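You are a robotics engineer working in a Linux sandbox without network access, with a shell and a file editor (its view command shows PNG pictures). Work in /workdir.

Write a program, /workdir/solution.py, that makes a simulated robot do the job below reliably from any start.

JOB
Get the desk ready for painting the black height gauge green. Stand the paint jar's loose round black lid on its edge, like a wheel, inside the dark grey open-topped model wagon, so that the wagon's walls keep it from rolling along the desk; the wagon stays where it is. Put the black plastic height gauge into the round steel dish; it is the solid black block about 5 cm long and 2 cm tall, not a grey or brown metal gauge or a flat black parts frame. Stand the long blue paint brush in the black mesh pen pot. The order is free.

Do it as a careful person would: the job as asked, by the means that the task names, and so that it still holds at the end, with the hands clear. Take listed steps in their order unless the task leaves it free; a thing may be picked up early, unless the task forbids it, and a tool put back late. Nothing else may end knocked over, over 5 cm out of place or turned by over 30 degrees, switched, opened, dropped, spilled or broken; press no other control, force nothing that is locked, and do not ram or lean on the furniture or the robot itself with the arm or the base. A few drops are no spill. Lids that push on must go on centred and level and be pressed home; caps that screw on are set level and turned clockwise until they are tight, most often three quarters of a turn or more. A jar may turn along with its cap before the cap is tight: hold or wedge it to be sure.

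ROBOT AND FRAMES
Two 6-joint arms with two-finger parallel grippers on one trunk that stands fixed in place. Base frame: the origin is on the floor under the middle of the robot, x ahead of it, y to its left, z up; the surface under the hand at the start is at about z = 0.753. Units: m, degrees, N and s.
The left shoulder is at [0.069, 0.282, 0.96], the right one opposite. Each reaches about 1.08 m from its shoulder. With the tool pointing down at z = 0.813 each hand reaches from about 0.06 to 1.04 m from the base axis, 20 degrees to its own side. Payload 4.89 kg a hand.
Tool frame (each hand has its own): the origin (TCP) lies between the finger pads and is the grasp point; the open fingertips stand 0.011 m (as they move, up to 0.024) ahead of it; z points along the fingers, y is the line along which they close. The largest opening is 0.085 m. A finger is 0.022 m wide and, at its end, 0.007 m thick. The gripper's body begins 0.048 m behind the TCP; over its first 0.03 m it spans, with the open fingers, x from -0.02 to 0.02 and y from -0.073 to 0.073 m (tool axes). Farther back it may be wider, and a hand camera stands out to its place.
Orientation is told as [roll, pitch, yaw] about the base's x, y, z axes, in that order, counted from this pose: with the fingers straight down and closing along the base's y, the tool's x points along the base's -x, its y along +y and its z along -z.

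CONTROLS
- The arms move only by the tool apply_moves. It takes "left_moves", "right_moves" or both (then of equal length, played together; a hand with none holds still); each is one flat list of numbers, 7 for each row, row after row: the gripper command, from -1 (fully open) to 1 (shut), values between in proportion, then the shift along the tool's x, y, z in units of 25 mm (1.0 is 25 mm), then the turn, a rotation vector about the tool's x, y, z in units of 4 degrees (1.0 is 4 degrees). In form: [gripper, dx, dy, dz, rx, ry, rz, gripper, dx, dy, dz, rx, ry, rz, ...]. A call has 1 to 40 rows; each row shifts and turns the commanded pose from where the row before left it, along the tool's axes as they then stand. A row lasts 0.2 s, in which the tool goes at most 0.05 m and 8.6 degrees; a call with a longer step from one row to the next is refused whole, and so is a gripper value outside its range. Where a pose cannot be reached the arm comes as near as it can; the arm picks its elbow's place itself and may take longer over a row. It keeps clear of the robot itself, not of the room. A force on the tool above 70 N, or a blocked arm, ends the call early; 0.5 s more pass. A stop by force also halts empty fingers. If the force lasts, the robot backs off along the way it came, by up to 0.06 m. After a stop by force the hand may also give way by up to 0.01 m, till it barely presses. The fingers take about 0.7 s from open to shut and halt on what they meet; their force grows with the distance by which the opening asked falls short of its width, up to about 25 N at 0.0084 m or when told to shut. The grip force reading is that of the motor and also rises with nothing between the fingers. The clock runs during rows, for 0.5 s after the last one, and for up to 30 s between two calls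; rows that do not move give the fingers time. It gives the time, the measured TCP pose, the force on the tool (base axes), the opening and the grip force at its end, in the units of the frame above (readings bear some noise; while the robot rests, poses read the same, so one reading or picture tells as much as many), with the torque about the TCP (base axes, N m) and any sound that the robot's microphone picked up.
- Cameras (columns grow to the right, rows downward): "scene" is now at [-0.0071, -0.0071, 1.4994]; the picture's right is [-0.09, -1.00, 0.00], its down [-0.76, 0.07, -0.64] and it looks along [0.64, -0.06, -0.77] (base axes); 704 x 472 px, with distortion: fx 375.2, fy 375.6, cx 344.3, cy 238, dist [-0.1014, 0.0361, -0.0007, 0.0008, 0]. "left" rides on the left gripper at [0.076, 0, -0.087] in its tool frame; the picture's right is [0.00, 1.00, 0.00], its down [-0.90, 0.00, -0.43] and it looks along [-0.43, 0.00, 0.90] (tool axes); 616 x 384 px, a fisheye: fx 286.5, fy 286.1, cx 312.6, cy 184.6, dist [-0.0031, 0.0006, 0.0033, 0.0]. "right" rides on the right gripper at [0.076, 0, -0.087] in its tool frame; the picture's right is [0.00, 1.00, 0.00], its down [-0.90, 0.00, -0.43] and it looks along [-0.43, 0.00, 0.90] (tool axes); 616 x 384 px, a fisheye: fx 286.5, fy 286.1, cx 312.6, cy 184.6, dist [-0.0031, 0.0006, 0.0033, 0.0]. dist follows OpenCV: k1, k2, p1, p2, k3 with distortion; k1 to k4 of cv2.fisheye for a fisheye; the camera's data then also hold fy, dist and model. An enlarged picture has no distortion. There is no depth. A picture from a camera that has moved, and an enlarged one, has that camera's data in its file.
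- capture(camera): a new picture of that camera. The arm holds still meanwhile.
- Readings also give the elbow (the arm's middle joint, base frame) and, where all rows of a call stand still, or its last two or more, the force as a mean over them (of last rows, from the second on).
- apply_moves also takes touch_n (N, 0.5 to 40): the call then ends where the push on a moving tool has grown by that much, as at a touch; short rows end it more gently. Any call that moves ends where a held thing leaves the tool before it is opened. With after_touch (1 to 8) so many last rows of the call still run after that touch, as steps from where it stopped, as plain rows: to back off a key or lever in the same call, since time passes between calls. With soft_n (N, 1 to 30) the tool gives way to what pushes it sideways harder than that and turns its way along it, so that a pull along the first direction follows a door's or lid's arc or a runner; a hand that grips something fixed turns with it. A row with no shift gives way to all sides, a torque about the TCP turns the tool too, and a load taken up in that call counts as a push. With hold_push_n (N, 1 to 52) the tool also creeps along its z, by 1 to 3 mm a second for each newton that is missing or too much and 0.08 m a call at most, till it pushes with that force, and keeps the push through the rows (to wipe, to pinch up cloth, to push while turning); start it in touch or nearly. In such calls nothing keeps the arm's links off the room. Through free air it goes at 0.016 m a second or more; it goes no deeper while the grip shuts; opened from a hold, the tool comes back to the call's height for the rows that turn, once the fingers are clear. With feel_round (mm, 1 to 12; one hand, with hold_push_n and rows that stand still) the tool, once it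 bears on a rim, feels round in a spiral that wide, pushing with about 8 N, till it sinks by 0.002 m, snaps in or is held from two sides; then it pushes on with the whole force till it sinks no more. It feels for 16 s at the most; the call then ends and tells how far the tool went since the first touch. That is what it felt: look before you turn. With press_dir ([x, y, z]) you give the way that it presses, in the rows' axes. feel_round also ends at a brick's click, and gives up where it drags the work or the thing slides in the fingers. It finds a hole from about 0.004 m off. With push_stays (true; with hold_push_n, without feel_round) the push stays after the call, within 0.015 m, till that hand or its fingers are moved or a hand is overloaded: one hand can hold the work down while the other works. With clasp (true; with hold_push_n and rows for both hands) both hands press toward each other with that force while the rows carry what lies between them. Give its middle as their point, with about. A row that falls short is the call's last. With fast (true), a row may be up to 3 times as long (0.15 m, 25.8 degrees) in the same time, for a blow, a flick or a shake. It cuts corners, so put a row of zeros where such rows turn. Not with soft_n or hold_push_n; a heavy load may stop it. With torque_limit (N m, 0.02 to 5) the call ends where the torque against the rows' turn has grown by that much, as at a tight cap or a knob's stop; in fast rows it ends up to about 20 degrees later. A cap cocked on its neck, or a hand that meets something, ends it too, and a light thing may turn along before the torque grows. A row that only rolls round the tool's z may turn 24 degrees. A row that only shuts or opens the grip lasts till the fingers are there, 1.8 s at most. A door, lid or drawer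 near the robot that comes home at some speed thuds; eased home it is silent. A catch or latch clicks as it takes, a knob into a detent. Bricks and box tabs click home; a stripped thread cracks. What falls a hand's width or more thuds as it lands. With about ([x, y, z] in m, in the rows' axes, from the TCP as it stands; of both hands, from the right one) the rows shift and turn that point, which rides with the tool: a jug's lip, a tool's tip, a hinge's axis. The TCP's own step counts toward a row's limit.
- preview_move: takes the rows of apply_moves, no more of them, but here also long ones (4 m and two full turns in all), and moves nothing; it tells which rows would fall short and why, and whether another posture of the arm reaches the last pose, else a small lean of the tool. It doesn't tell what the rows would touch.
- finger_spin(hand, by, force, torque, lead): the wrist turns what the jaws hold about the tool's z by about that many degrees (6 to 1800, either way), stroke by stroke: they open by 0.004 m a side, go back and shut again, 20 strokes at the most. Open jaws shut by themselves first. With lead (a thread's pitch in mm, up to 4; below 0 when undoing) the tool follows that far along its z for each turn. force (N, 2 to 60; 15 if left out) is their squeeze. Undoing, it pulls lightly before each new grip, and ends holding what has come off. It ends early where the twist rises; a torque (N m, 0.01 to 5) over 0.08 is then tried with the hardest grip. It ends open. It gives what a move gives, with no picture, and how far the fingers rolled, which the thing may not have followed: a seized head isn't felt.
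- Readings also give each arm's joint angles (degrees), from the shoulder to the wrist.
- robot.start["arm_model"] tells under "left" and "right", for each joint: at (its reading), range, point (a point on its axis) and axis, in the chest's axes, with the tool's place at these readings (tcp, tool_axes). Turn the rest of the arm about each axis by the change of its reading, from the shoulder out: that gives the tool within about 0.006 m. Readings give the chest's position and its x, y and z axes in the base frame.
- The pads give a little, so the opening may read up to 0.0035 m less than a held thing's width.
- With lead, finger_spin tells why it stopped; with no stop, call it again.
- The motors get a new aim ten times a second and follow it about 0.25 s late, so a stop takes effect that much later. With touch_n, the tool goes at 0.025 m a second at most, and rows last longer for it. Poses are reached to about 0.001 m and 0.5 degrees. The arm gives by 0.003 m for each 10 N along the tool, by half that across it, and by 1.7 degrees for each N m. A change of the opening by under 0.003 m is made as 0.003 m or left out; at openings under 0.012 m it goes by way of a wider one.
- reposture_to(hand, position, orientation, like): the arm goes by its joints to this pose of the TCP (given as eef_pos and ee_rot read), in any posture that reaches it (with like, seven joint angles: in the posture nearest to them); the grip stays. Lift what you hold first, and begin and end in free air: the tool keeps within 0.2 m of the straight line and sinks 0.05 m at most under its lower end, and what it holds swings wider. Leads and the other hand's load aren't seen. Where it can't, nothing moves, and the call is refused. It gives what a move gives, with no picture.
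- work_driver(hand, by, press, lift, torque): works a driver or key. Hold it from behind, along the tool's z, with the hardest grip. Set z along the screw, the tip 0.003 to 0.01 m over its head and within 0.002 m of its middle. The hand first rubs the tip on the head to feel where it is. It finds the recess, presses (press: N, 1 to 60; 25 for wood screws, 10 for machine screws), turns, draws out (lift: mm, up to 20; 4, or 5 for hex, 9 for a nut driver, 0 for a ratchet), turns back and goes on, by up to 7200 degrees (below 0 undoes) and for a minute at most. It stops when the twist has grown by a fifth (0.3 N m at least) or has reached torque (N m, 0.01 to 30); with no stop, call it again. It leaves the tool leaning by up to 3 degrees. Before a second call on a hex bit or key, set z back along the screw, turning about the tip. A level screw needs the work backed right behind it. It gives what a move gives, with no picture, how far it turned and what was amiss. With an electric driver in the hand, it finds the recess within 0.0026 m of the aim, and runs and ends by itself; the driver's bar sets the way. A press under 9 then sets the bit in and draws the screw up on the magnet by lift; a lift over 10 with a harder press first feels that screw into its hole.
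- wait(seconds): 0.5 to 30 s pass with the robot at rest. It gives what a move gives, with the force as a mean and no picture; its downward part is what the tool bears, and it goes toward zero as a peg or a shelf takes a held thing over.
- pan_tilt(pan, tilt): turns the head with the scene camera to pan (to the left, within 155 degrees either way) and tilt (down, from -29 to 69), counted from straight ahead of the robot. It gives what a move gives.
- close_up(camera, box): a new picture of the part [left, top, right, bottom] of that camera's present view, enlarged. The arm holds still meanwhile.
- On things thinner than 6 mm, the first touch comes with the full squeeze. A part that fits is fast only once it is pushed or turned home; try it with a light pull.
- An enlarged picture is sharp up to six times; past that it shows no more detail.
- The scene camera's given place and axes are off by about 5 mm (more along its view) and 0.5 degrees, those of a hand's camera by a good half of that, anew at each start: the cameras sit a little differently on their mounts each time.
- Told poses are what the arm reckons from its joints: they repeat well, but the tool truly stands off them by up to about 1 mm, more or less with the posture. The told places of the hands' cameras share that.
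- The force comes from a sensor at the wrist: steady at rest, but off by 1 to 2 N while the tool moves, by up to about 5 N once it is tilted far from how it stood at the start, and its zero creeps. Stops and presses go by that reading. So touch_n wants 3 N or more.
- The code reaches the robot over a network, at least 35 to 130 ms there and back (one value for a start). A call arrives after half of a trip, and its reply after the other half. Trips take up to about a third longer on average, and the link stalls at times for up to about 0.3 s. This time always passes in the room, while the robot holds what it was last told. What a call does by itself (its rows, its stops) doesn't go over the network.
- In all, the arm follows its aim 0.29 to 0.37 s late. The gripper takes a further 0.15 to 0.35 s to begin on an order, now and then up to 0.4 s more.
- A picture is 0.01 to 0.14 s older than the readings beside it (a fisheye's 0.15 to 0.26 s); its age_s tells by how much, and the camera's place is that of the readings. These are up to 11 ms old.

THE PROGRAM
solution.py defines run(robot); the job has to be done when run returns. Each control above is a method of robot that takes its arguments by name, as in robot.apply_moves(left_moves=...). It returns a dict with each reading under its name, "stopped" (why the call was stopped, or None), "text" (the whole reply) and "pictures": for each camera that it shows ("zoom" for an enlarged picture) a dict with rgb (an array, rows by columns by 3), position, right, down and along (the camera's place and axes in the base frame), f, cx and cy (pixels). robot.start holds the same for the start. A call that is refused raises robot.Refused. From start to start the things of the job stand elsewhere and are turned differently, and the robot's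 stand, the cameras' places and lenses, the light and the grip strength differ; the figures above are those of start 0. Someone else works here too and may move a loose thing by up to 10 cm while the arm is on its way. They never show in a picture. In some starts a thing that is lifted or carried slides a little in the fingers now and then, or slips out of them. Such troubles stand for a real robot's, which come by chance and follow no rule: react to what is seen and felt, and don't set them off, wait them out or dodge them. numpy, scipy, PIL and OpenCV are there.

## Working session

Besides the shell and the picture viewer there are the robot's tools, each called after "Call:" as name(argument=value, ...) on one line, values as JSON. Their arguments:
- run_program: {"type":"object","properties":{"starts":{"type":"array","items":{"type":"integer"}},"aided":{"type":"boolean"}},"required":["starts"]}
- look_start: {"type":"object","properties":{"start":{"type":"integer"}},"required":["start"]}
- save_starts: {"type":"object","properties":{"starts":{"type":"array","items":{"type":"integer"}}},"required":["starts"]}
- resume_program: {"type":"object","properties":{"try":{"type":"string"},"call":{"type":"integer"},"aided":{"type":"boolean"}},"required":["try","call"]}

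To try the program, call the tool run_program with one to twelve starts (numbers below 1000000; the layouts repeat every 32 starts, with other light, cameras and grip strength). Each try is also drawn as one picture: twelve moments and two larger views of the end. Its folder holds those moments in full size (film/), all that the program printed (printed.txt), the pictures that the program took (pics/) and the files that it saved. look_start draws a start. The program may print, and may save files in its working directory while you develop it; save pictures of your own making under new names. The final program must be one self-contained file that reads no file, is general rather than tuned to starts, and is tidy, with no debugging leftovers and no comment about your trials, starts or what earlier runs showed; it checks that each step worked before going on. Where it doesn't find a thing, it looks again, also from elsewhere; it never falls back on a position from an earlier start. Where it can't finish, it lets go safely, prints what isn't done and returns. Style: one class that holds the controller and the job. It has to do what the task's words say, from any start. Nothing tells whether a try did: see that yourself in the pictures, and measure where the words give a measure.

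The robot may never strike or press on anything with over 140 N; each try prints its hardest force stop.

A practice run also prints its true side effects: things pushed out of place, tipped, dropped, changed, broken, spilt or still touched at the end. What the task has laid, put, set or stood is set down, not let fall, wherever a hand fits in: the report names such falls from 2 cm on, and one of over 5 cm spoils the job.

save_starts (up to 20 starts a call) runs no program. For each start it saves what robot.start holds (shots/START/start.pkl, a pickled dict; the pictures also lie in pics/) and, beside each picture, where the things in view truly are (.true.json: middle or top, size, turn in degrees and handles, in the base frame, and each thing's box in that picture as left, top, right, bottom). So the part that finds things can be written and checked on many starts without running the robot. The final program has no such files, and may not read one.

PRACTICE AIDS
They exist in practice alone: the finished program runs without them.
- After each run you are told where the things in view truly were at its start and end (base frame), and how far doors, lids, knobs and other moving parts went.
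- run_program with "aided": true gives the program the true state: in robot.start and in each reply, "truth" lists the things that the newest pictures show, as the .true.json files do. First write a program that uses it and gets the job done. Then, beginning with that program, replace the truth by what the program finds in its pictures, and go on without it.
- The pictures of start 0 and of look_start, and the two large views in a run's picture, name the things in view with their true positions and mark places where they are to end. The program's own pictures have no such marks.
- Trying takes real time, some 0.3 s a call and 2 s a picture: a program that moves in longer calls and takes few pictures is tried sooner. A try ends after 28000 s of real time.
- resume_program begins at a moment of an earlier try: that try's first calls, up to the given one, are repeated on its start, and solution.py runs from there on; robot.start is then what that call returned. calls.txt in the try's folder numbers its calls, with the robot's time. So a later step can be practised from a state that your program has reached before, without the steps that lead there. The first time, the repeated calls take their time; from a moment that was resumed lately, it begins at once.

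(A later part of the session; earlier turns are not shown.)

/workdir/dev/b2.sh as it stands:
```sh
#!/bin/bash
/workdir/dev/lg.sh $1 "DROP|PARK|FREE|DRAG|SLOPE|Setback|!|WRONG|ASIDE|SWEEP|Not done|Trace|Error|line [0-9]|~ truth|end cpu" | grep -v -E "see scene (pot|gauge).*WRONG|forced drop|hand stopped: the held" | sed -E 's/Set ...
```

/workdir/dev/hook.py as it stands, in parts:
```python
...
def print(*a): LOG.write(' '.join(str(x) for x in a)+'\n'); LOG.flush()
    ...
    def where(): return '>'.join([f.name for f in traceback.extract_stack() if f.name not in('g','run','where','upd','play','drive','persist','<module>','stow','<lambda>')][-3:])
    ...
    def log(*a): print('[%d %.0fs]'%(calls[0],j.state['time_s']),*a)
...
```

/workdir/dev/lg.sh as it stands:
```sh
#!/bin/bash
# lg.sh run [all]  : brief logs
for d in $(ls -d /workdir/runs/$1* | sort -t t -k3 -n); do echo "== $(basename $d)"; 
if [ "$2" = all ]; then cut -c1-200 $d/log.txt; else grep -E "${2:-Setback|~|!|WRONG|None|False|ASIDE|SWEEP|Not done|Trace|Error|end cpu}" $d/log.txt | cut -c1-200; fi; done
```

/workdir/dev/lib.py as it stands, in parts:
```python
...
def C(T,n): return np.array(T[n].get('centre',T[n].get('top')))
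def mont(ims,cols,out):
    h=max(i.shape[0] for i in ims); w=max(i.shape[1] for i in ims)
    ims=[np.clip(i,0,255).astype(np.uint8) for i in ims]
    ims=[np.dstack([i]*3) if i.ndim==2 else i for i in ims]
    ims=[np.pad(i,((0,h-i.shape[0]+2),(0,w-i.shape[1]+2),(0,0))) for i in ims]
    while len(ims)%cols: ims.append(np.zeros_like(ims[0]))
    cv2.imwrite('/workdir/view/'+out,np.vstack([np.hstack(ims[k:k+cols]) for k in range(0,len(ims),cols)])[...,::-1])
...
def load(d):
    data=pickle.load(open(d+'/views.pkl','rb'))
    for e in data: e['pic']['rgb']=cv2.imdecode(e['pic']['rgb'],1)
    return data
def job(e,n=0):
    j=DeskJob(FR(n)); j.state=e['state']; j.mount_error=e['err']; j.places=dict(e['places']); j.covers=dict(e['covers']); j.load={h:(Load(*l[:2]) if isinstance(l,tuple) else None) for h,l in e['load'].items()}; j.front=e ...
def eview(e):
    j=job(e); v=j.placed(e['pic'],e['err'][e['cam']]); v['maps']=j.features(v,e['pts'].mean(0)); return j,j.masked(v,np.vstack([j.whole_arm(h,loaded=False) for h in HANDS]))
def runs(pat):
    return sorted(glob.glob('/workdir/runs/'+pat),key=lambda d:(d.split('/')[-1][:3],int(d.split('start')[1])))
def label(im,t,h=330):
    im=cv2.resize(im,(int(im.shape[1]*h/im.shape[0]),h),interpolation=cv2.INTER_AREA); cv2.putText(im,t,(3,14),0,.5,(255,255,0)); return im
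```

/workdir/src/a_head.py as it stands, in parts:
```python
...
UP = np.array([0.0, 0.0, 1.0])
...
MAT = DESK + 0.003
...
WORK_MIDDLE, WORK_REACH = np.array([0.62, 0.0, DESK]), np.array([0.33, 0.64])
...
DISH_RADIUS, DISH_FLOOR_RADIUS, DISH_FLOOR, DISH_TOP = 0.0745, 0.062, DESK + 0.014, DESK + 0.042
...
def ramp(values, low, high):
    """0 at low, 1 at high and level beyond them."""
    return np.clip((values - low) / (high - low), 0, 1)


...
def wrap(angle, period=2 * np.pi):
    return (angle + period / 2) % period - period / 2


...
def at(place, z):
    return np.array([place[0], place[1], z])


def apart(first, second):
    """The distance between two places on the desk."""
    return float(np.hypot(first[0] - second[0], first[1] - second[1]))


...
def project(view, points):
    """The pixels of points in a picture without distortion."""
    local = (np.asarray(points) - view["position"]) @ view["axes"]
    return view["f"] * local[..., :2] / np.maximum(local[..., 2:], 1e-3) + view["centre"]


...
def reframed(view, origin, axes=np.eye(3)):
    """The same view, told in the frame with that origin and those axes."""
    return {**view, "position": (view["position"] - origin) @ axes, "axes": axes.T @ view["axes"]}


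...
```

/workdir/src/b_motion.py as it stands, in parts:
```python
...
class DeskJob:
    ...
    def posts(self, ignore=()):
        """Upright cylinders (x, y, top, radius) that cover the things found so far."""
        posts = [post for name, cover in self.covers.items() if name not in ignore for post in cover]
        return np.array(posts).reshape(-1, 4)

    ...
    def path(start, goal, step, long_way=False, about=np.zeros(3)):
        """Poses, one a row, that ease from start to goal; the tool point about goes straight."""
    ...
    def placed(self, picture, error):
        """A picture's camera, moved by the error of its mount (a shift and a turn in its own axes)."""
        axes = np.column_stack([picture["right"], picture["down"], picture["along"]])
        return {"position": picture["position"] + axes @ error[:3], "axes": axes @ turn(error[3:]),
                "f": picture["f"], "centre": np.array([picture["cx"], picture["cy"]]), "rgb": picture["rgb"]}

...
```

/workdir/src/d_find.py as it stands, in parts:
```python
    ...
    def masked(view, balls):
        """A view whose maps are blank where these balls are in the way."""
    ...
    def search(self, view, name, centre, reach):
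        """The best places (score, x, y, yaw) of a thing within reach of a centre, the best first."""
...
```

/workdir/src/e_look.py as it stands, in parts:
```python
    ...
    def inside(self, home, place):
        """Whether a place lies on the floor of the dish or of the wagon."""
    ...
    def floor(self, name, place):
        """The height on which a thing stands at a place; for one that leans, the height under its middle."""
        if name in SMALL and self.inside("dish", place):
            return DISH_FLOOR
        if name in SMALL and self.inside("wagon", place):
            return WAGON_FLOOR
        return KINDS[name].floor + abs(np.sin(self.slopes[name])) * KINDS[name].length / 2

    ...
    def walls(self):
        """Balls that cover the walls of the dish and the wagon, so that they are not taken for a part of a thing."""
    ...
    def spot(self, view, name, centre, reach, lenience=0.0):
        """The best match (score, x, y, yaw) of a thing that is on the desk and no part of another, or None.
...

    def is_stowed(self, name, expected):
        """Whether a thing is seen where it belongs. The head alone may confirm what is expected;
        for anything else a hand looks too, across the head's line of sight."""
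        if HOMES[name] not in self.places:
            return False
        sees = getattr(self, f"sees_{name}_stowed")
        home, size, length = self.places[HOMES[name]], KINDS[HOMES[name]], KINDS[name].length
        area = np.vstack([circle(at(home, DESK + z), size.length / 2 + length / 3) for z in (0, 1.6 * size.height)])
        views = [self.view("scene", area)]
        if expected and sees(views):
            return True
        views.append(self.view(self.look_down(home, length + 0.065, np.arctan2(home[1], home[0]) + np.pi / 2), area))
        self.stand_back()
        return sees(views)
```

```bash
cd /workdir; dev/b2.sh 025; echo; cut -c1-190 runs/025_start20/log.txt | grep -v -E "see scene (jar|brush|pot|dish)"
```

```text
== 025_start20
   ! stopped 68 stow_lid>pass_lid>travel the held thing left the tool [[0.4805, 0.0532, 0.8379]] t 73.8
the left hand stopped: the held thing left the tool; the commanded pose is now the measured one.
   ~ truth 143 pick>line_up>travel black height gauge [0.786, 0.192, 0.763] -> [0.833, 0.234, 0.763] 77.0 0
the gauge is not where the head saw it.
[172] ASIDE left
the gauge has not stayed in the dish.
[273] SWEEP gauge
[288] see right gauge 0.66 (0.770 0.033 139) err +287.7 +507.2 +19 WRONG
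[319] DRAG right gauge
   ~ truth 329 pick_gauge>pick>drag black height gauge [0.482, -0.474, 0.774] -> [0.476, -0.48, 0.773] 120.0 57
there was no room for the fingers beside the gauge.
[380] SWEEP gauge
[394] see right gauge 0.66 (0.770 0.033 139) err +293.6 +513.0 +19 WRONG
[430] DRAG right gauge
   ~ truth 440 pick_gauge>pick>drag black height gauge [0.476, -0.48, 0.773] -> [0.451, -0.492, 0.773] 120.0 57
there was no room for the fingers beside the gauge.
[519] end cpu 110 [([0.552, -0.01, 0.781], 90), ([0.451, -0.492, 0.773], 57), ([0.507, 0.324, 0.847], 53)]
== 025_start29
[159] end cpu 25 [([0.607, -0.016, 0.781], 90), ([0.522, -0.25, 0.774], 0), ([0.621, 0.385, 0.847], 54)]
== 025_start52
[110] ASIDE left
[198] end cpu 34 [([0.558, -0.001, 0.781], 90), ([0.478, -0.467, 0.774], 0), ([0.508, 0.324, 0.846], 53)]
== 025_start59
[153] end cpu 21 [([0.593, 0.03, 0.781], 90), ([0.5, -0.357, 0.774], 0), ([0.489, 0.397, 0.847], 53)]
== 025_start61
   ~ truth 126 pick>line_up>travel art brush [0.466, 0.209, 0.755] -> [0.494, 0.145, 0.755] 112.0 0
the brush is not where the head saw it.
[147] SLOPE 0 [0.494 0.145 1.948] [0.494, 0.145, 0.755] 112.0
[185] end cpu 27 [([0.608, -0.019, 0.781], 93), ([0.573, -0.291, 0.774], 0), ([0.621, 0.385, 0.847], 54)]
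== 025_start84
[113] ASIDE left
[201] end cpu 35 [([0.558, -0.001, 0.781], 90), ([0.484, -0.474, 0.774], 0), ([0.508, 0.324, 0.846], 53)]

[33 39s] cal [ 0.71 -0.07  0.75] front 0.360 {'left': [2.0, 2.4, 7.3, -4.1, -1.5, -1.5], 'right': [-0.5, 0.2, -4.2, 0.8, 2.5, -0.0], 'scene': [1.4, 1.5, -0.1, -3.0, 3.4, 8.1]}
[35 39s] see scene wagon 0.94 (0.555 -0.002 55) err -0.9 -0.8 +0
[42 39s] see scene lid 0.86 (0.381 0.001 0) err -1.5 +0.6 +0
[51 39s] see scene gauge 0.93 (0.780 0.192 89) err -6.5 -0.5 +4
[55 58s] see left lid 0.98 (0.384 -0.001 0) err +1.7 -0.6 +0
[56 58s] see scene wagon None 
[60 64s] feel left short 4.9 [ 0.3832 -0.0012  0.7705]
[62 67s] shut left 0.0318
   ~ slid 68 stow_lid>pass_lid>travel lid [ 1.  0. 18.] -> [ -3.  18. 117.] op 0.0
   ! stopped 68 stow_lid>pass_lid>travel stopped in row 11 (left hand): the held thing left the tool; the comma [[0.4805, 0.0532, 0.8379]] t 73.8
Setback: the left hand stopped: stopped in row 11 (left hand): the held thing left the tool; the commanded pose is now the measured one.
[71 79s] released left
[80 84s] see scene lid 0.92 (0.498 -0.031 0) err -0.9 +0.3 +0
[84 84s] see scene gauge 0.93 (0.780 0.192 87) err -6.3 -0.3 +2
[91 99s] see right wagon 0.93 (0.555 -0.002 55) err -1.1 -1.3 +0
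[91 99s] see right wagon 0.90 (0.554 -0.003 55) err -1.6 -2.1 +0
[91 99s] check lid 2 False [0.499, -0.031, 0.755] 180
[95 106s] see right lid 0.97 (0.498 -0.031 0) err -0.8 -0.4 +0
[96 106s] see scene wagon None 
[100 113s] feel right short 5.1 [ 0.4984 -0.0324  0.7706]
[102 116s] shut right 0.0318
[112 134s] feel left short 1.0 [0.4806 0.0592 0.8431]
[113 135s] shut left 0.0112
[115 139s] released right
[120 147s] see left wagon 0.94 (0.556 -0.003 56) err -0.4 -2.3 +1
[124 155s] feel left short 8.1 [ 0.5559 -0.003   0.8076]
   ~ slid 125 put_in>release>grip wheel [ 0. -0. 27.] -> [ 8. -1. 27.] op 0.0234
[126 159s] released left
[129 163s] check lid 1 True [0.552, -0.01, 0.781] 90
[139 163s] see scene gauge 0.92 (0.780 0.192 88) err -6.5 -0.4 +3
   ~ truth 143 pick>line_up>travel black height gauge [0.786, 0.192, 0.763] -> [0.833, 0.234, 0.763] 77.0 0
[144 174s] see left gauge None 
Setback: the gauge is not where the head saw it.
[155 180s] see scene gauge 0.95 (0.826 0.233 82) err -7.0 -1.0 +5
[162 192s] see right gauge None 
[162 192s] see right gauge None 
[162 192s] check gauge 2 False [0.833, 0.234, 0.763] 0
[166 196s] see left gauge 0.85 (0.832 0.233 80) err -1.3 -1.0 +3
[169 204s] feel left short 5.1 [0.8321 0.2326 0.7759]
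[171 207s] shut left 0.014
[172 209s] ASIDE left
[176 221s] feel left short 8.3 [ 0.5607 -0.0899  0.7752]
   ~ slid 177 put_aside>release>grip gauge [-1. -2. 14.] -> [-1.  4. 15.] op 0.0276
[178 225s] released left
[182 230s] see scene gauge None 
[190 230s] see scene gauge 0.79 (0.549 -0.092 90) err -8.0 -2.6 -0
[195 230s] see scene gauge 0.75 (0.549 -0.092 97) err -7.6 -2.9 +7
[202 245s] see right gauge 0.94 (0.556 -0.092 90) err -1.4 -3.4 -0
[203 245s] see scene wagon 0.88 (0.557 0.001 55) err +1.5 +2.2 +0
[207 253s] feel right short 1.9 [ 0.5556 -0.0928  0.7727]
[209 256s] shut right 0.014
[213 263s] see right dish 0.98 (0.461 -0.489 0) err +0.9 -1.3 +0
[217 272s] feel right short 8.2 [ 0.487  -0.4746  0.7901]
   ~ slid 218 put_in>release>grip gauge [-3. -2. 15.] -> [-3.  4. 16.] op 0.0262
[219 276s] released right
[222 281s] see scene gauge None 
[222 281s] check gauge 1 False [0.482, -0.474, 0.774] 0
[228 289s] see right gauge None 
[228 289s] see right gauge None 
[228 289s] check gauge 2 False [0.482, -0.474, 0.774] 0
Setback: the gauge has not stayed in the dish.
[241 291s] see scene gauge None 
[257 309s] see right gauge None 
[257 309s] see right gauge None 
[257 309s] check gauge 2 False [0.482, -0.474, 0.774] 0
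[273 309s] SWEEP gauge
[277 323s] see left gauge None 
[280 326s] see left gauge None 
[283 329s] see left gauge None 
[288 337s] see right gauge 0.66 (0.770 0.033 139) err +287.7 +507.2 +19 WRONG
[293 345s] see left gauge None 
[296 350s] see left gauge None 
[301 357s] see right gauge None 
[304 360s] see right gauge None 
[307 363s] see right gauge None 
[310 367s] see right gauge None 
[313 370s] see right gauge 0.79 (0.482 -0.481 123) err -0.1 -7.4 +3
[316 373s] see right gauge 0.90 (0.478 -0.479 126) err -3.7 -5.4 +6
[319 378s] DRAG right gauge
[320 380s] shut right 0.0
[323 383s] see right gauge 0.74 (0.479 -0.472 94) err -3.4 +2.2 -26
[328 390s] feel right short 13.4 [ 0.4792 -0.4721  0.8076]
   ~ truth 329 pick_gauge>pick>drag black height gauge [0.482, -0.474, 0.774] -> [0.476, -0.48, 0.773] 120.0 57
Setback: there was no room for the fingers beside the gauge.
[333 402s] released right
[363 424s] see right gauge None 
[363 424s] see right gauge None 
[363 424s] check gauge 2 False [0.476, -0.48, 0.773] 57
[375 424s] see scene gauge None 
[380 424s] SWEEP gauge
[383 436s] see left gauge None 
[386 439s] see left gauge None 
[389 443s] see left gauge None 
[394 450s] see right gauge 0.66 (0.770 0.033 139) err +293.6 +513.0 +19 WRONG
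[399 459s] see left gauge None 
[402 463s] see left gauge None 
[407 470s] see right gauge None 
[410 474s] see right gauge None 
[413 477s] see right gauge None 
[416 480s] see right gauge None 
[419 484s] see right gauge 0.67 (0.478 -0.480 94) err +2.4 +0.1 -26
[422 486s] see right gauge 0.76 (0.476 -0.483 131) err +0.1 -2.7 +11
[428 495s] see right gauge 0.60 (0.479 -0.479 95) err +2.9 +1.3 -25
[430 495s] DRAG right gauge
[431 498s] shut right 0.0
[434 501s] see right gauge 0.75 (0.475 -0.480 107) err -1.1 +0.3 -13
[439 508s] feel right short 7.6 [ 0.4744 -0.4803  0.8018]
   ~ truth 440 pick_gauge>pick>drag black height gauge [0.476, -0.48, 0.773] -> [0.451, -0.492, 0.773] 120.0 57
Setback: there was no room for the fingers beside the gauge.
[444 520s] released right
[474 542s] see right gauge None 
[474 542s] see right gauge 0.66 (0.451 -0.493 135) err +0.2 -0.9 +15
[474 542s] check gauge 2 True [0.451, -0.492, 0.773] 57
[485 551s] see left brush 0.99 (0.437 0.184 163) err -0.4 -1.2 +0
[486 551s] see scene wagon 0.89 (0.555 -0.001 56) err -0.6 -0.4 +1
[490 557s] feel left short 5.0 [0.4148 0.1901 0.7737]
[492 560s] shut left 0.0091
[502 573s] held [-0.136  0.     0.022] [ 0.999  0.    -0.037]
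[506 586s] feel left short 5.3 [0.504  0.3374 0.8909]
   ~ slid 507 stow_brush>release>grip brush [-23.   0.  20.] -> [-38.  -1.  25.] op 0.0336
[508 590s] released left
[511 595s] check brush 1 True [0.507, 0.324, 0.847] 53
[512 595s] check lid 1 True [0.552, -0.01, 0.781] 90
[513 595s] see scene gauge None 
[513 595s] check gauge 1 False [0.451, -0.492, 0.773] 57
[518 603s] see right gauge None 
[518 603s] see right gauge 0.67 (0.451 -0.493 135) err +0.2 -1.3 +15
[518 603s] check gauge 2 True [0.451, -0.492, 0.773] 57
[519 603s] check brush 1 True [0.507, 0.324, 0.847] 53
The lid stands in the wagon, the gauge lies in the dish and the brush stands in the pot.
[519 603s] end cpu 110 [([0.552, -0.01, 0.781], 90), ([0.451, -0.492, 0.773], 57), ([0.507, 0.324, 0.847], 53)]
```

```bash
cd /workdir/dev; cat > t_n7.py <<'E'
from lib import *
data=load('/workdir/runs/025_start20'); ims=[]
for e in data:
    if e['call'] in (222,) or 'is_stowed' in e['stack'] and e['call'] in range(223,229) or e['call'] in (190,288):
        j,v=eview(e); print(e['call'],e['cam'],e['stack'][-3:])
        g=C(e['truth'],'black height gauge') if e['call']!=288 else np.array([0.77,0.033,0.763])
        v2=reframed(j.masked(v,j.walls()),(j.floor('gauge',g)-MAT)*UP)
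        print(np.round(j.search(v2,'gauge',g,0.03)[:2],3))
        px=project(v,g); r=int(0.07*v['f']/np.linalg.norm(g-v['position']))
        cut=lambda a: cv2.resize(cv2.getRectSubPix(np.ascontiguousarray(a).astype(np.uint8),(2*r,2*r),tuple(map(float,px))),(300,300))
        ims+=[label(cut(v['rgb']),str(e['call']),300)]+[cut(np.nan_to_num(v2['maps'][k],nan=0.3)*255) for k in ('solid','black','gaudy')]
mont(ims,4,'s.png')
E
python3 t_n7.py
```

```text
190 scene ['<lambda>', 'measure', 'view']
[[ 0.792  0.549 -0.092  1.56 ]
 [ 0.648  0.551 -0.086  1.289]]
222 scene ['stow', 'is_stowed', 'view']
[[ 0.503  0.475 -0.474  1.738]
 [ 0.464  0.482 -0.485  2.891]]
226 right ['stow', 'is_stowed', 'view']
[[ 0.633  0.478 -0.478  2.115]
 [ 0.553  0.472 -0.465  1.64 ]]
288 right ['hunt', 'look', 'view']
[[0.676 0.77  0.034 2.41 ]
 [0.529 0.765 0.037 2.675]]
```

View /workdir/view/s.png

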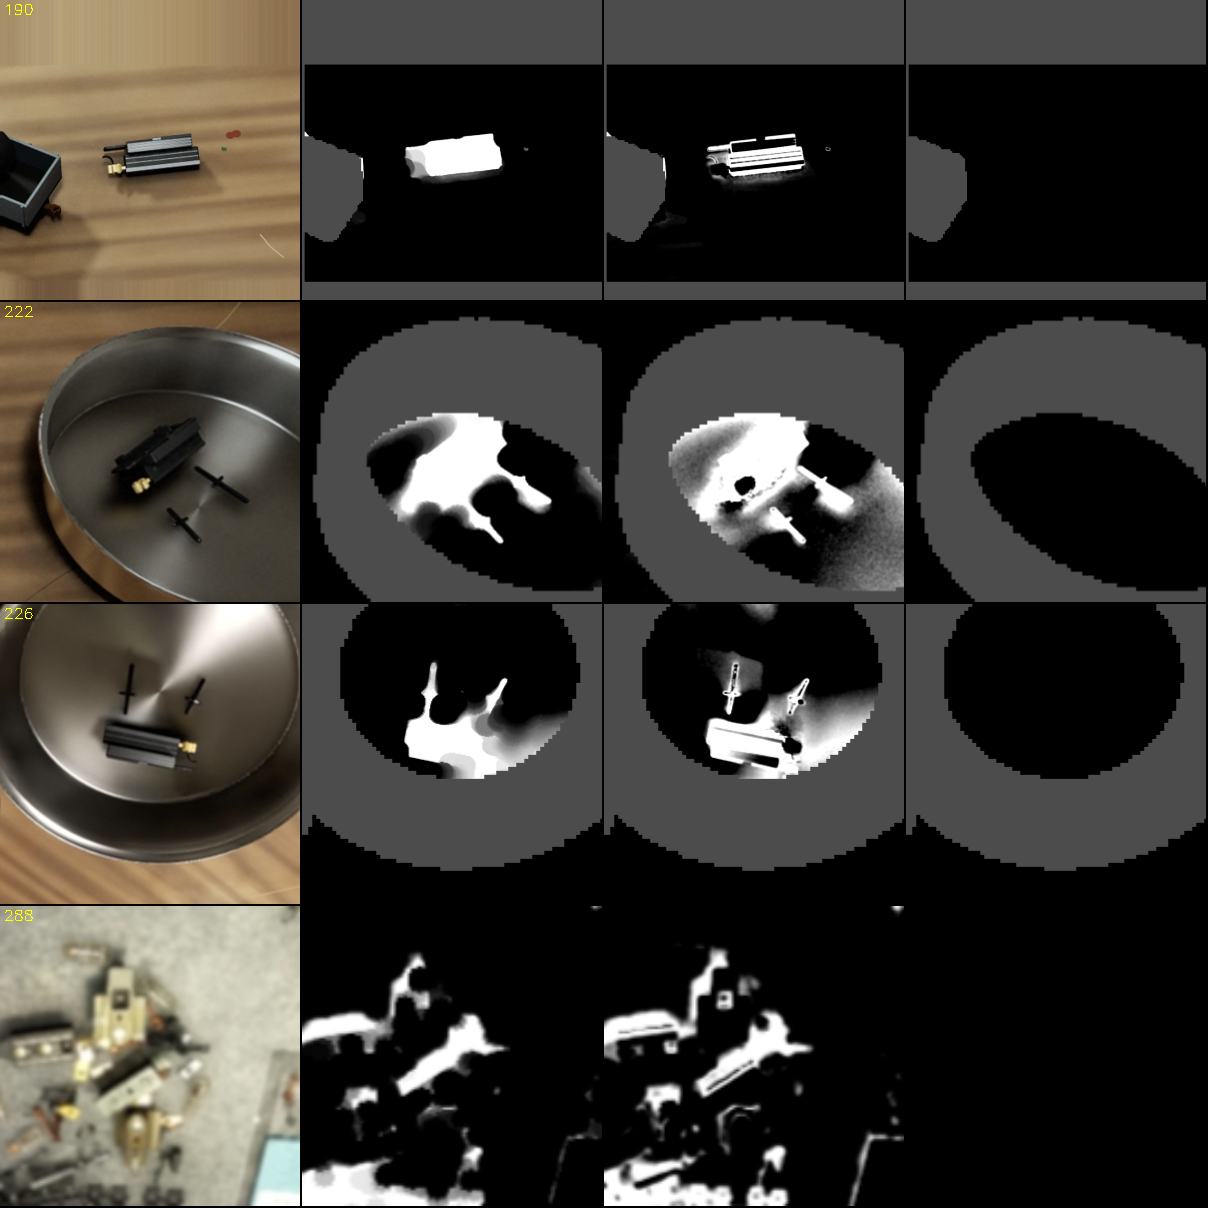

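```bash
cd /workdir/dev; cat > mk_d.py <<'E'
from lib import *
out=[]; seen=set()
for d in runs('0*'):
    if not os.path.exists(d+'/views.pkl') or d[14:17]<'010': continue
    for e in pickle.load(open(d+'/views.pkl','rb')):
        st=e['stack']
        if 'dish' not in e['places'] or any(l is not None for l in e['load'].values()): continue
        if not ('is_stowed' in st or 'bare_bearings' in st) or apart(e['pts'].mean(0),e['places']['dish'])>0.01: continue
        t=e['truth'].get('black height gauge')
        if not t: continue
        full=apart(t['centre'],e['places']['dish'])<0.07
        key=(d.split('start')[1],e['cam'],full and tuple(np.round(t['centre'],2)))
        if key in seen: continue
        seen.add(key); e['run']=d[14:]; e['full']=full; out.append(e)
pickle.dump(out,open('dviews.pkl','wb')); import collections; print(collections.Counter((e['cam']=='scene',e['full']) for e in out))
E
python3 mk_d.py; cat > t_d1.py <<'E'
from lib import *
from multiprocessing import Pool
V=pickle.load(open('dviews.pkl','rb'))
def f(i):
    e=dict(V[i]); e['pic']={**e['pic'],'rgb':cv2.imdecode(e['pic']['rgb'],1)}; j,v=eview(e); j.covers.pop('gauge',None)
    m=j.spot(v,'gauge',j.places['dish'],DISH_FLOOR_RADIUS,lenience=1)
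    ok=bool(m and j.inside('dish',m[1:]))
    return round(m[0],2) if ok else 0, e['cam']=='scene', e['full'], round(apart(m[1:],C(e['truth'],'black height gauge')),3) if ok else None, e['run'], i
with Pool(2) as p: R=p.map(f,range(len(V)))
for sc in (True,False):
    print('scene' if sc else 'hand')
    print(' full',[r[0] for r in sorted(R) if r[1]==sc and r[2]][:25]); print(' empty',[r[0] for r in sorted(R,key=lambda r:-r[0]) if r[1]==sc and not r[2]][:12])
pickle.dump(R,open('dres.pkl','wb'))
E
sed -i 's/sorted(R) if/sorted(R,key=lambda r:r[0]) if/' t_d1.py; time python3 t_d1.py
```

```text
Counter({(True, True): 77, (True, False): 65, (False, False): 29, (False, True): 22})
scene
 full [0, 0.47, 0.5, 0.56, 0.58, 0.6, 0.61, 0.64, 0.65, 0.66, 0.66, 0.67, 0.67, 0.68, 0.68, 0.68, 0.68, 0.69, 0.7, 0.7, 0.71, 0.71, 0.73, 0.73, 0.74]
 empty [0.37, 0.36, 0.35, 0.34, 0.32, 0.32, 0.31, 0.31, 0.31, 0.31, 0.31, 0.31]
hand
 full [0.54, 0.57, 0.57, 0.58, 0.64, 0.64, 0.65, 0.65, 0.66, 0.67, 0.68, 0.68, 0.7, 0.73, 0.74, 0.76, 0.77, 0.77, 0.82, 0.84, 0.85, 0.89]
 empty [0.59, 0.59, 0.57, 0.52, 0.51, 0.51, 0.5, 0.5, 0.48, 0.45, 0.45, 0.44]
real	0m30.505s
user	0m55.531s
sys	0m2.846s
```

```bash
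cd /workdir/dev; cat > t_d2.py <<'E'
from lib import *
from multiprocessing import Pool
V=pickle.load(open('dviews.pkl','rb'))
def variants(j,v,e):
    spot=e['pts'].mean(0); pixel=(spot-v['position'])@v['axes'][:,2]/v['f']
    rgb=cv2.GaussianBlur(v['rgb'].astype(np.float32),(0,0),max(0.0003/pixel,0.6)); light=np.log(rgb.mean(2)+15)
    n=lambda d:int(d/pixel)
    out={}
    for nm,(w,a,b) in dict(A=(0.035,0.2,0.5),B=(0.03,0.15,0.4),C=(0.04,0.25,0.6)).items():
        blot=ramp(ndimage.grey_closing(light,n(w))-light,a,b)
        out[nm]=ndimage.grey_opening(ndimage.grey_closing(blot,n(0.003)),n(0.006))
    out['D']=ndimage.grey_opening(v0['solid'],n(0.006)) if 0 else np.minimum(out['B'],np.nan_to_num(v['maps']['solid']))
    return out
def f(i):
    e=dict(V[i]); e['pic']={**e['pic'],'rgb':cv2.imdecode(e['pic']['rgb'],1)}; j,v=eview(e); j.covers.pop('gauge',None); res={}
    for nm,m in variants(j,v,e).items():
        m=np.where(np.isnan(v['maps']['solid']),np.nan,m); v2={**v,'maps':{'solid':m,'black':m,'gaudy':0*m}}
        r=j.spot(v2,'gauge',j.places['dish'],DISH_FLOOR_RADIUS,lenience=1)
        res[nm]=round(r[0],2) if r and j.inside('dish',r[1:]) else 0
    return res,e['cam']=='scene',e['full'],i
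with Pool(2) as p: R=p.map(f,range(len(V)))
for nm in R[0][0]:
  for sc in (True,False):
    print(nm,'scene' if sc else 'hand',' full',sorted((r[0][nm],r[3]) for r in R if r[1]==sc and r[2])[:7]); print('     empty',sorted(((r[0][nm],r[3]) for r in R if r[1]==sc and not r[2]),reverse=True)[:6])
E
time python3 t_d2.py; python3 - <<'E'
import pickle
R=pickle.load(open('/workdir/dev/dres.pkl','rb'))
print([r for r in R if r[2] and r[0]<0.57]); print([r for r in R if not r[2] and r[0]>0.5])
E
```

```text
A scene  full [(0, 14), (0, 142), (0.3, 75), (0.32, 145), (0.39, 67), (0.4, 178), (0.43, 192)]
     empty [(0.42, 43), (0.39, 94), (0.39, 38), (0.37, 146), (0.36, 30), (0.36, 13)]
A hand  full [(0.5, 87), (0.53, 122), (0.58, 115), (0.62, 101), (0.64, 165), (0.65, 120), (0.65, 181)]
     empty [(0.68, 158), (0.68, 54), (0.65, 52), (0.65, 31), (0.65, 29), (0.6, 99)]
B scene  full [(0, 14), (0, 142), (0.42, 180), (0.43, 65), (0.46, 178), (0.46, 192), (0.47, 145)]
     empty [(0.46, 43), (0.43, 68), (0.42, 146), (0.42, 96), (0.41, 94), (0.4, 157)]
B hand  full [(0.59, 181), (0.62, 138), (0.64, 115), (0.64, 165), (0.65, 120), (0.65, 122), (0.65, 172)]
     empty [(0.77, 54), (0.74, 158), (0.67, 36), (0.66, 29), (0.64, 95), (0.63, 174)]
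C scene  full [(0, 14), (0, 142), (0.37, 17), (0.38, 55), (0.39, 75), (0.39, 188), (0.39, 192)]
     empty [(0.39, 173), (0.39, 43), (0.39, 38), (0.38, 13), (0.36, 150), (0.35, 146)]
C hand  full [(0.41, 122), (0.43, 87), (0.53, 81), (0.59, 101), (0.6, 115), (0.6, 138), (0.64, 165)]
     empty [(0.69, 31), (0.64, 52), (0.62, 54), (0.59, 95), (0.59, 46), (0.58, 174)]
D scene  full [(0, 100), (0.54, 180), (0.57, 178), (0.61, 137), (0.61, 171), (0.61, 182), (0.65, 73)]
     empty [(0.29, 38), (0.27, 148), (0.27, 6), (0.26, 141), (0.26, 68), (0.25, 166)]
D hand  full [(0.64, 165), (0.66, 15), (0.74, 181), (0.76, 87), (0.77, 172), (0.78, 183), (0.8, 115)]
     empty [(0.47, 103), (0.38, 29), (0.33, 144), (0.32, 49), (0.31, 89), (0.3, 97)]
[(0.56, True, True, 0.028, '010_start14', 14), (0, True, True, None, '016_start46', 100), (0.47, True, True, 0.01, '025_start20', 178), (0.5, True, True, 0.007, '025_start20', 180), (0.54, False, True, 0.006, '025_start20', 181)]
[(0.52, False, False, 0.112, '012_start3', 29), (0.57, False, False, 0.425, '016_start42', 97), (0.59, False, False, 0.172, '022_start80', 161), (0.51, False, False, 0.105, '022_start83', 170), (0.59, False, False, 0.723, '024_start20', 174), (0.51, False, False, 0.243, '024_start29', 176)]
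real	1m0.054s
user	1m48.036s
sys	0m6.523s
```

```bash
cd /workdir/dev; cat > mk_g2.py <<'E'
from lib import *
out=[]; seen=set()
for d in runs('0*'):
    if not os.path.exists(d+'/views.pkl') or d[14:17]<'013': continue
    for e in pickle.load(open(d+'/views.pkl','rb')):
        if any(l is not None for l in e['load'].values()) or not e['err']['left'].any() or 'view' not in e['stack']: continue
        st=e['stack']; c=e['pts'].mean(0); size=np.ptp(e['pts'][:,0])
        t=e['truth'].get('black height gauge'); g=tuple(np.round(t['centre'],2)) if t else None
        kind='tile' if 'tile' in st and size<0.36 else 'sweep' if 'sweep' in st and st[-2]=='look' else 'meas' if st[-2]=='measure' and abs(size-0.128)<0.003 else None
        near=g if g and apart(g,c)<(0.03 if kind=='meas' else 0.22) else None
        key=(d.split('start')[1] if near else int(d.split('start')[1])%5,kind,e['cam'],tuple(np.round(c,1)),near)
        if not kind or key in seen: continue
        seen.add(key); e['kind']=kind; e['run']=d[14:]; out.append(e)
pickle.dump(out,open('gviews2.pkl','wb')); import collections; print(collections.Counter((e['kind'],e['cam']=='scene') for e in out))
E
python3 mk_g2.py; cat > t_d3.py <<'E'
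from lib import *
from multiprocessing import Pool
V=pickle.load(open('gviews2.pkl','rb'))
def blot(v,e):
    spot=e['pts'].mean(0); pixel=(spot-v['position'])@v['axes'][:,2]/v['f']
    rgb=cv2.GaussianBlur(v['rgb'].astype(np.float32),(0,0),max(0.0003/pixel,0.6)); light=np.log(rgb.mean(2)+15)
    n=lambda d:int(d/pixel)
    b=ramp(ndimage.grey_closing(light,n(0.03))-light,0.15,0.4)
    return np.minimum(ndimage.grey_opening(ndimage.grey_closing(b,max(n(0.003),1)),n(0.006)),v['maps']['solid'])
def f(i):
    e=dict(V[i]); e['pic']={**e['pic'],'rgb':cv2.imdecode(e['pic']['rgb'],1)}; j,v=eview(e); j.covers.pop('gauge',None); res={}
    b=blot(v,e); c=e['pts'].mean(0); t=e['truth'].get('black height gauge'); g=np.array(t['centre']) if t else np.array([9,9,9.])
    reach={'tile':0.17,'sweep':0.16,'meas':0.025}[e['kind']]
    if e['kind']=='tile':
        low=np.maximum(c[:2]-reach,WORK_MIDDLE[:2]-WORK_REACH); high=np.minimum(c[:2]+reach,WORK_MIDDLE[:2]+WORK_REACH); c,reach=(low+high)/2,(high-low)/2
    there=(abs(g[:2]-c[:2])<np.subtract(reach,0.0 if e['kind']=='meas' else 0.03)).all()
    for nm,maps in dict(old={},all={'solid':b,'black':b},blk={'solid':b}).items():
        v2=reframed(j.masked({**v,'maps':{**v['maps'],**maps}},j.walls()),(j.floor('gauge',c)-MAT)*UP); o=j.posts(('gauge',))
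        ms=[m for m in j.search(v2,'gauge',c,reach) if m[1]>j.front-0.005 and (np.linalg.norm(o[:,:2]-m[1:3],axis=1)>o[:,3]).all()]
        tr=max([m for m in ms if apart(m[1:],g)<0.03],default=None)
        res[nm]=((round(tr[0],2),round(apart(tr[1:],g),4),round(abs(np.degrees(wrap(tr[3]-np.radians(t['yaw']),np.pi))))) if tr else (0,0,0)) if there else None, max([(round(m[0],2),*np.round(m[1:3],2).tolist()) for m in ms if apart(m[1:],g)>0.03],default=(0,))
    return res,e['kind']+('S' if e['cam']=='scene' else 'H'),i
with Pool(2) as p: R=p.map(f,range(len(V)))
pickle.dump(R,open('gres2.pkl','wb'))
for k in sorted({r[1] for r in R}):
  for nm in R[0][0]:
    tr=np.array([r[0][nm][0] for r in R if r[1]==k and r[0][nm][0]]); fa=sorted([r[0][nm][1] for r in R if r[1]==k],reverse=True)
    print(k,nm,len(tr),'true',np.percentile(tr[:,0],[0,2,5,20,50]).round(2),'err',np.percentile(tr[:,1],[50,95]).round(4),np.percentile(tr[:,2],[50,95]),'false',fa[:4])
E
time python3 t_d3.py
```

```text
Counter({('tile', True): 228, ('meas', True): 91, ('sweep', False): 89, ('meas', False): 87})
measH old 74 true [0.29 0.71 0.75 0.86 0.91] err [0.0023 0.0067] [2.   9.05] false [(0.3, 0.77, 0.05), (0.2, 0.61, -0.23), (0.19, 0.64, -0.19), (0.15, 0.63, -0.29)]
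measH all 74 true [0.4  0.71 0.75 0.86 0.92] err [0.0026 0.0064] [1. 8.] false [(0.4, 0.77, 0.05), (0.31, 0.71, -0.1), (0.16, 0.61, -0.23), (0.02, 0.63, 0.03)]
measH blk 74 true [0.32 0.69 0.75 0.84 0.91] err [0.0026 0.0063] [2. 8.] false [(0.3, 0.77, 0.05), (0.3, 0.71, -0.1), (0.23, 0.61, -0.23), (0.08, 0.63, 0.03)]
measS old 80 true [0.49 0.69 0.75 0.85 0.92] err [0.0058 0.0089] [2.5  9.05] false [(0.69, 0.83, 0.42), (0.64, 0.93, -0.37), (0.64, 0.87, -0.42), (0.59, 0.92, -0.36)]
measS all 80 true [0.5  0.69 0.73 0.87 0.94] err [0.0062 0.0107] [ 3.5 12.2] false [(0.66, 0.83, 0.42), (0.65, 0.93, -0.37), (0.65, 0.92, -0.37), (0.65, 0.66, 0.15)]
measS blk 80 true [0.48 0.61 0.66 0.79 0.92] err [0.0062 0.0112] [ 2.  11.2] false [(0.69, 0.83, 0.42), (0.64, 0.93, -0.37), (0.64, 0.87, -0.42), (0.6, 0.92, -0.37)]
sweepH old 21 true [0.53 0.58 0.65 0.67 0.79] err [0.0065 0.0098] [ 4. 19.] false [(0.88, 0.62, 0.12), (0.87, 0.66, -0.14), (0.71, 0.66, 0.39), (0.7, 0.77, 0.03)]
sweepH all 21 true [0.6  0.62 0.65 0.77 0.85] err [0.0046 0.0082] [ 7. 24.] false [(0.91, 0.65, -0.14), (0.86, 0.62, 0.12), (0.81, 0.66, 0.39), (0.75, 0.72, -0.49)]
sweepH blk 21 true [0.6  0.62 0.64 0.77 0.86] err [0.0046 0.0093] [ 9. 23.] false [(0.92, 0.66, -0.14), (0.89, 0.62, 0.12), (0.83, 0.66, 0.39), (0.76, 0.72, -0.49)]
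tileS old 95 true [0.   0.43 0.56 0.75 0.89] err [0.006  0.0103] [ 3.  12.3] false [(0.82, 0.64, -0.15), (0.79, 0.58, -0.14), (0.78, 0.58, -0.14), (0.76, 0.58, -0.14)]
tileS all 95 true [0.   0.46 0.61 0.81 0.91] err [0.0065 0.0113] [ 3.  19.2] false [(0.85, 0.65, -0.14), (0.8, 0.57, -0.14), (0.79, 0.76, -0.07), (0.79, 0.76, -0.07)]
tileS blk 95 true [0.   0.45 0.59 0.74 0.89] err [0.0065 0.0119] [ 3.  19.1] false [(0.85, 0.65, -0.14), (0.79, 0.58, -0.14), (0.78, 0.58, -0.14), (0.76, 0.58, -0.14)]
real	2m39.649s
user	4m55.535s
sys	0m15.885s
```

```bash
cd /workdir/dev; cat > t_d4.py <<'E'
from lib import *
V=pickle.load(open('gviews2.pkl','rb')); R=pickle.load(open('gres2.pkl','rb')); ims=[]
def crop(i,p,t):
    e=V[i]; rgb=cv2.imdecode(e['pic']['rgb'],1); v=job(e).placed({**e['pic'],'rgb':rgb},e['err'][e['cam']]); g=at(p,0.763)
    px=project(v,g); r=int(0.06*v['f']/np.linalg.norm(g-v['position']))
    ims.append(label(cv2.resize(cv2.getRectSubPix(rgb,(2*r,2*r),tuple(map(float,px))),(230,230)),t,230)); print(len(ims),e['run'],e['call'],e['stack'][-5:],t)
for r in sorted(R,key=lambda r:-r[0]['old'][1][0])[:12]: crop(r[2],r[0]['old'][1][1:],'F %s %.2f'%(r[1],r[0]['old'][1][0]))
for r in sorted([r for r in R if r[0]['old'][0]],key=lambda r:r[0]['old'][0][0])[:12]: crop(r[2],V[r[2]]['truth']['black height gauge']['centre'],'T %s %.2f'%(r[1],r[0]['old'][0][0]))
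mont(ims,6,'s.png')
E
python3 t_d4.py
```

```text
1 013_start32 128 ['need', 'sweep', 'hunt', 'look', 'view'] F sweepH 0.88
2 018_start51 143 ['need', 'sweep', 'hunt', 'look', 'view'] F sweepH 0.87
3 018_start51 304 ['scan', 'hunt', 'look', 'tile', 'view'] F tileS 0.82
4 016_start40 140 ['scan', 'hunt', 'look', 'tile', 'view'] F tileS 0.79
5 016_start40 141 ['scan', 'hunt', 'look', 'tile', 'view'] F tileS 0.78
6 016_start40 142 ['scan', 'hunt', 'look', 'tile', 'view'] F tileS 0.76
7 016_start46 429 ['scan', 'hunt', 'look', 'tile', 'view'] F tileS 0.72
8 016_start46 434 ['scan', 'hunt', 'look', 'tile', 'view'] F tileS 0.72
9 016_start46 466 ['need', 'sweep', 'hunt', 'look', 'view'] F sweepH 0.71
10 013_start32 136 ['need', 'sweep', 'hunt', 'look', 'view'] F sweepH 0.70
11 013_start36 50 ['scan', 'hunt', 'look', 'tile', 'view'] F tileS 0.70
12 014_start35 370 ['need', 'sweep', 'hunt', 'look', 'view'] F sweepH 0.70
13 013_start36 155 ['scan', 'hunt', 'look', 'tile', 'view'] T tileS 0.00
14 013_start36 156 ['scan', 'hunt', 'look', 'tile', 'view'] T tileS 0.00
15 016_start40 284 ['pick', 'line_up', 'line_up', 'measure', 'view'] T measH 0.29
16 016_start42 291 ['scan', 'hunt', 'look', 'tile', 'view'] T tileS 0.49
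17 016_start42 302 ['scan', 'hunt', '<lambda>', 'measure', 'view'] T measS 0.49
18 025_start20 243 ['scan', 'hunt', 'look', 'tile', 'view'] T tileS 0.52
19 022_start81 471 ['need', 'sweep', 'hunt', 'look', 'view'] T sweepH 0.53
20 025_start20 453 ['scan', 'hunt', 'look', 'tile', 'view'] T tileS 0.54
21 025_start20 342 ['scan', 'hunt', 'look', 'tile', 'view'] T tileS 0.57
22 015_start50 121 ['need', 'sweep', 'hunt', 'look', 'view'] T sweepH 0.65
23 018_start39 349 ['scan', 'hunt', 'look', 'tile', 'view'] T tileS 0.65
24 018_start48 396 ['need', 'sweep', 'hunt', 'look', 'view'] T sweepH 0.66
```

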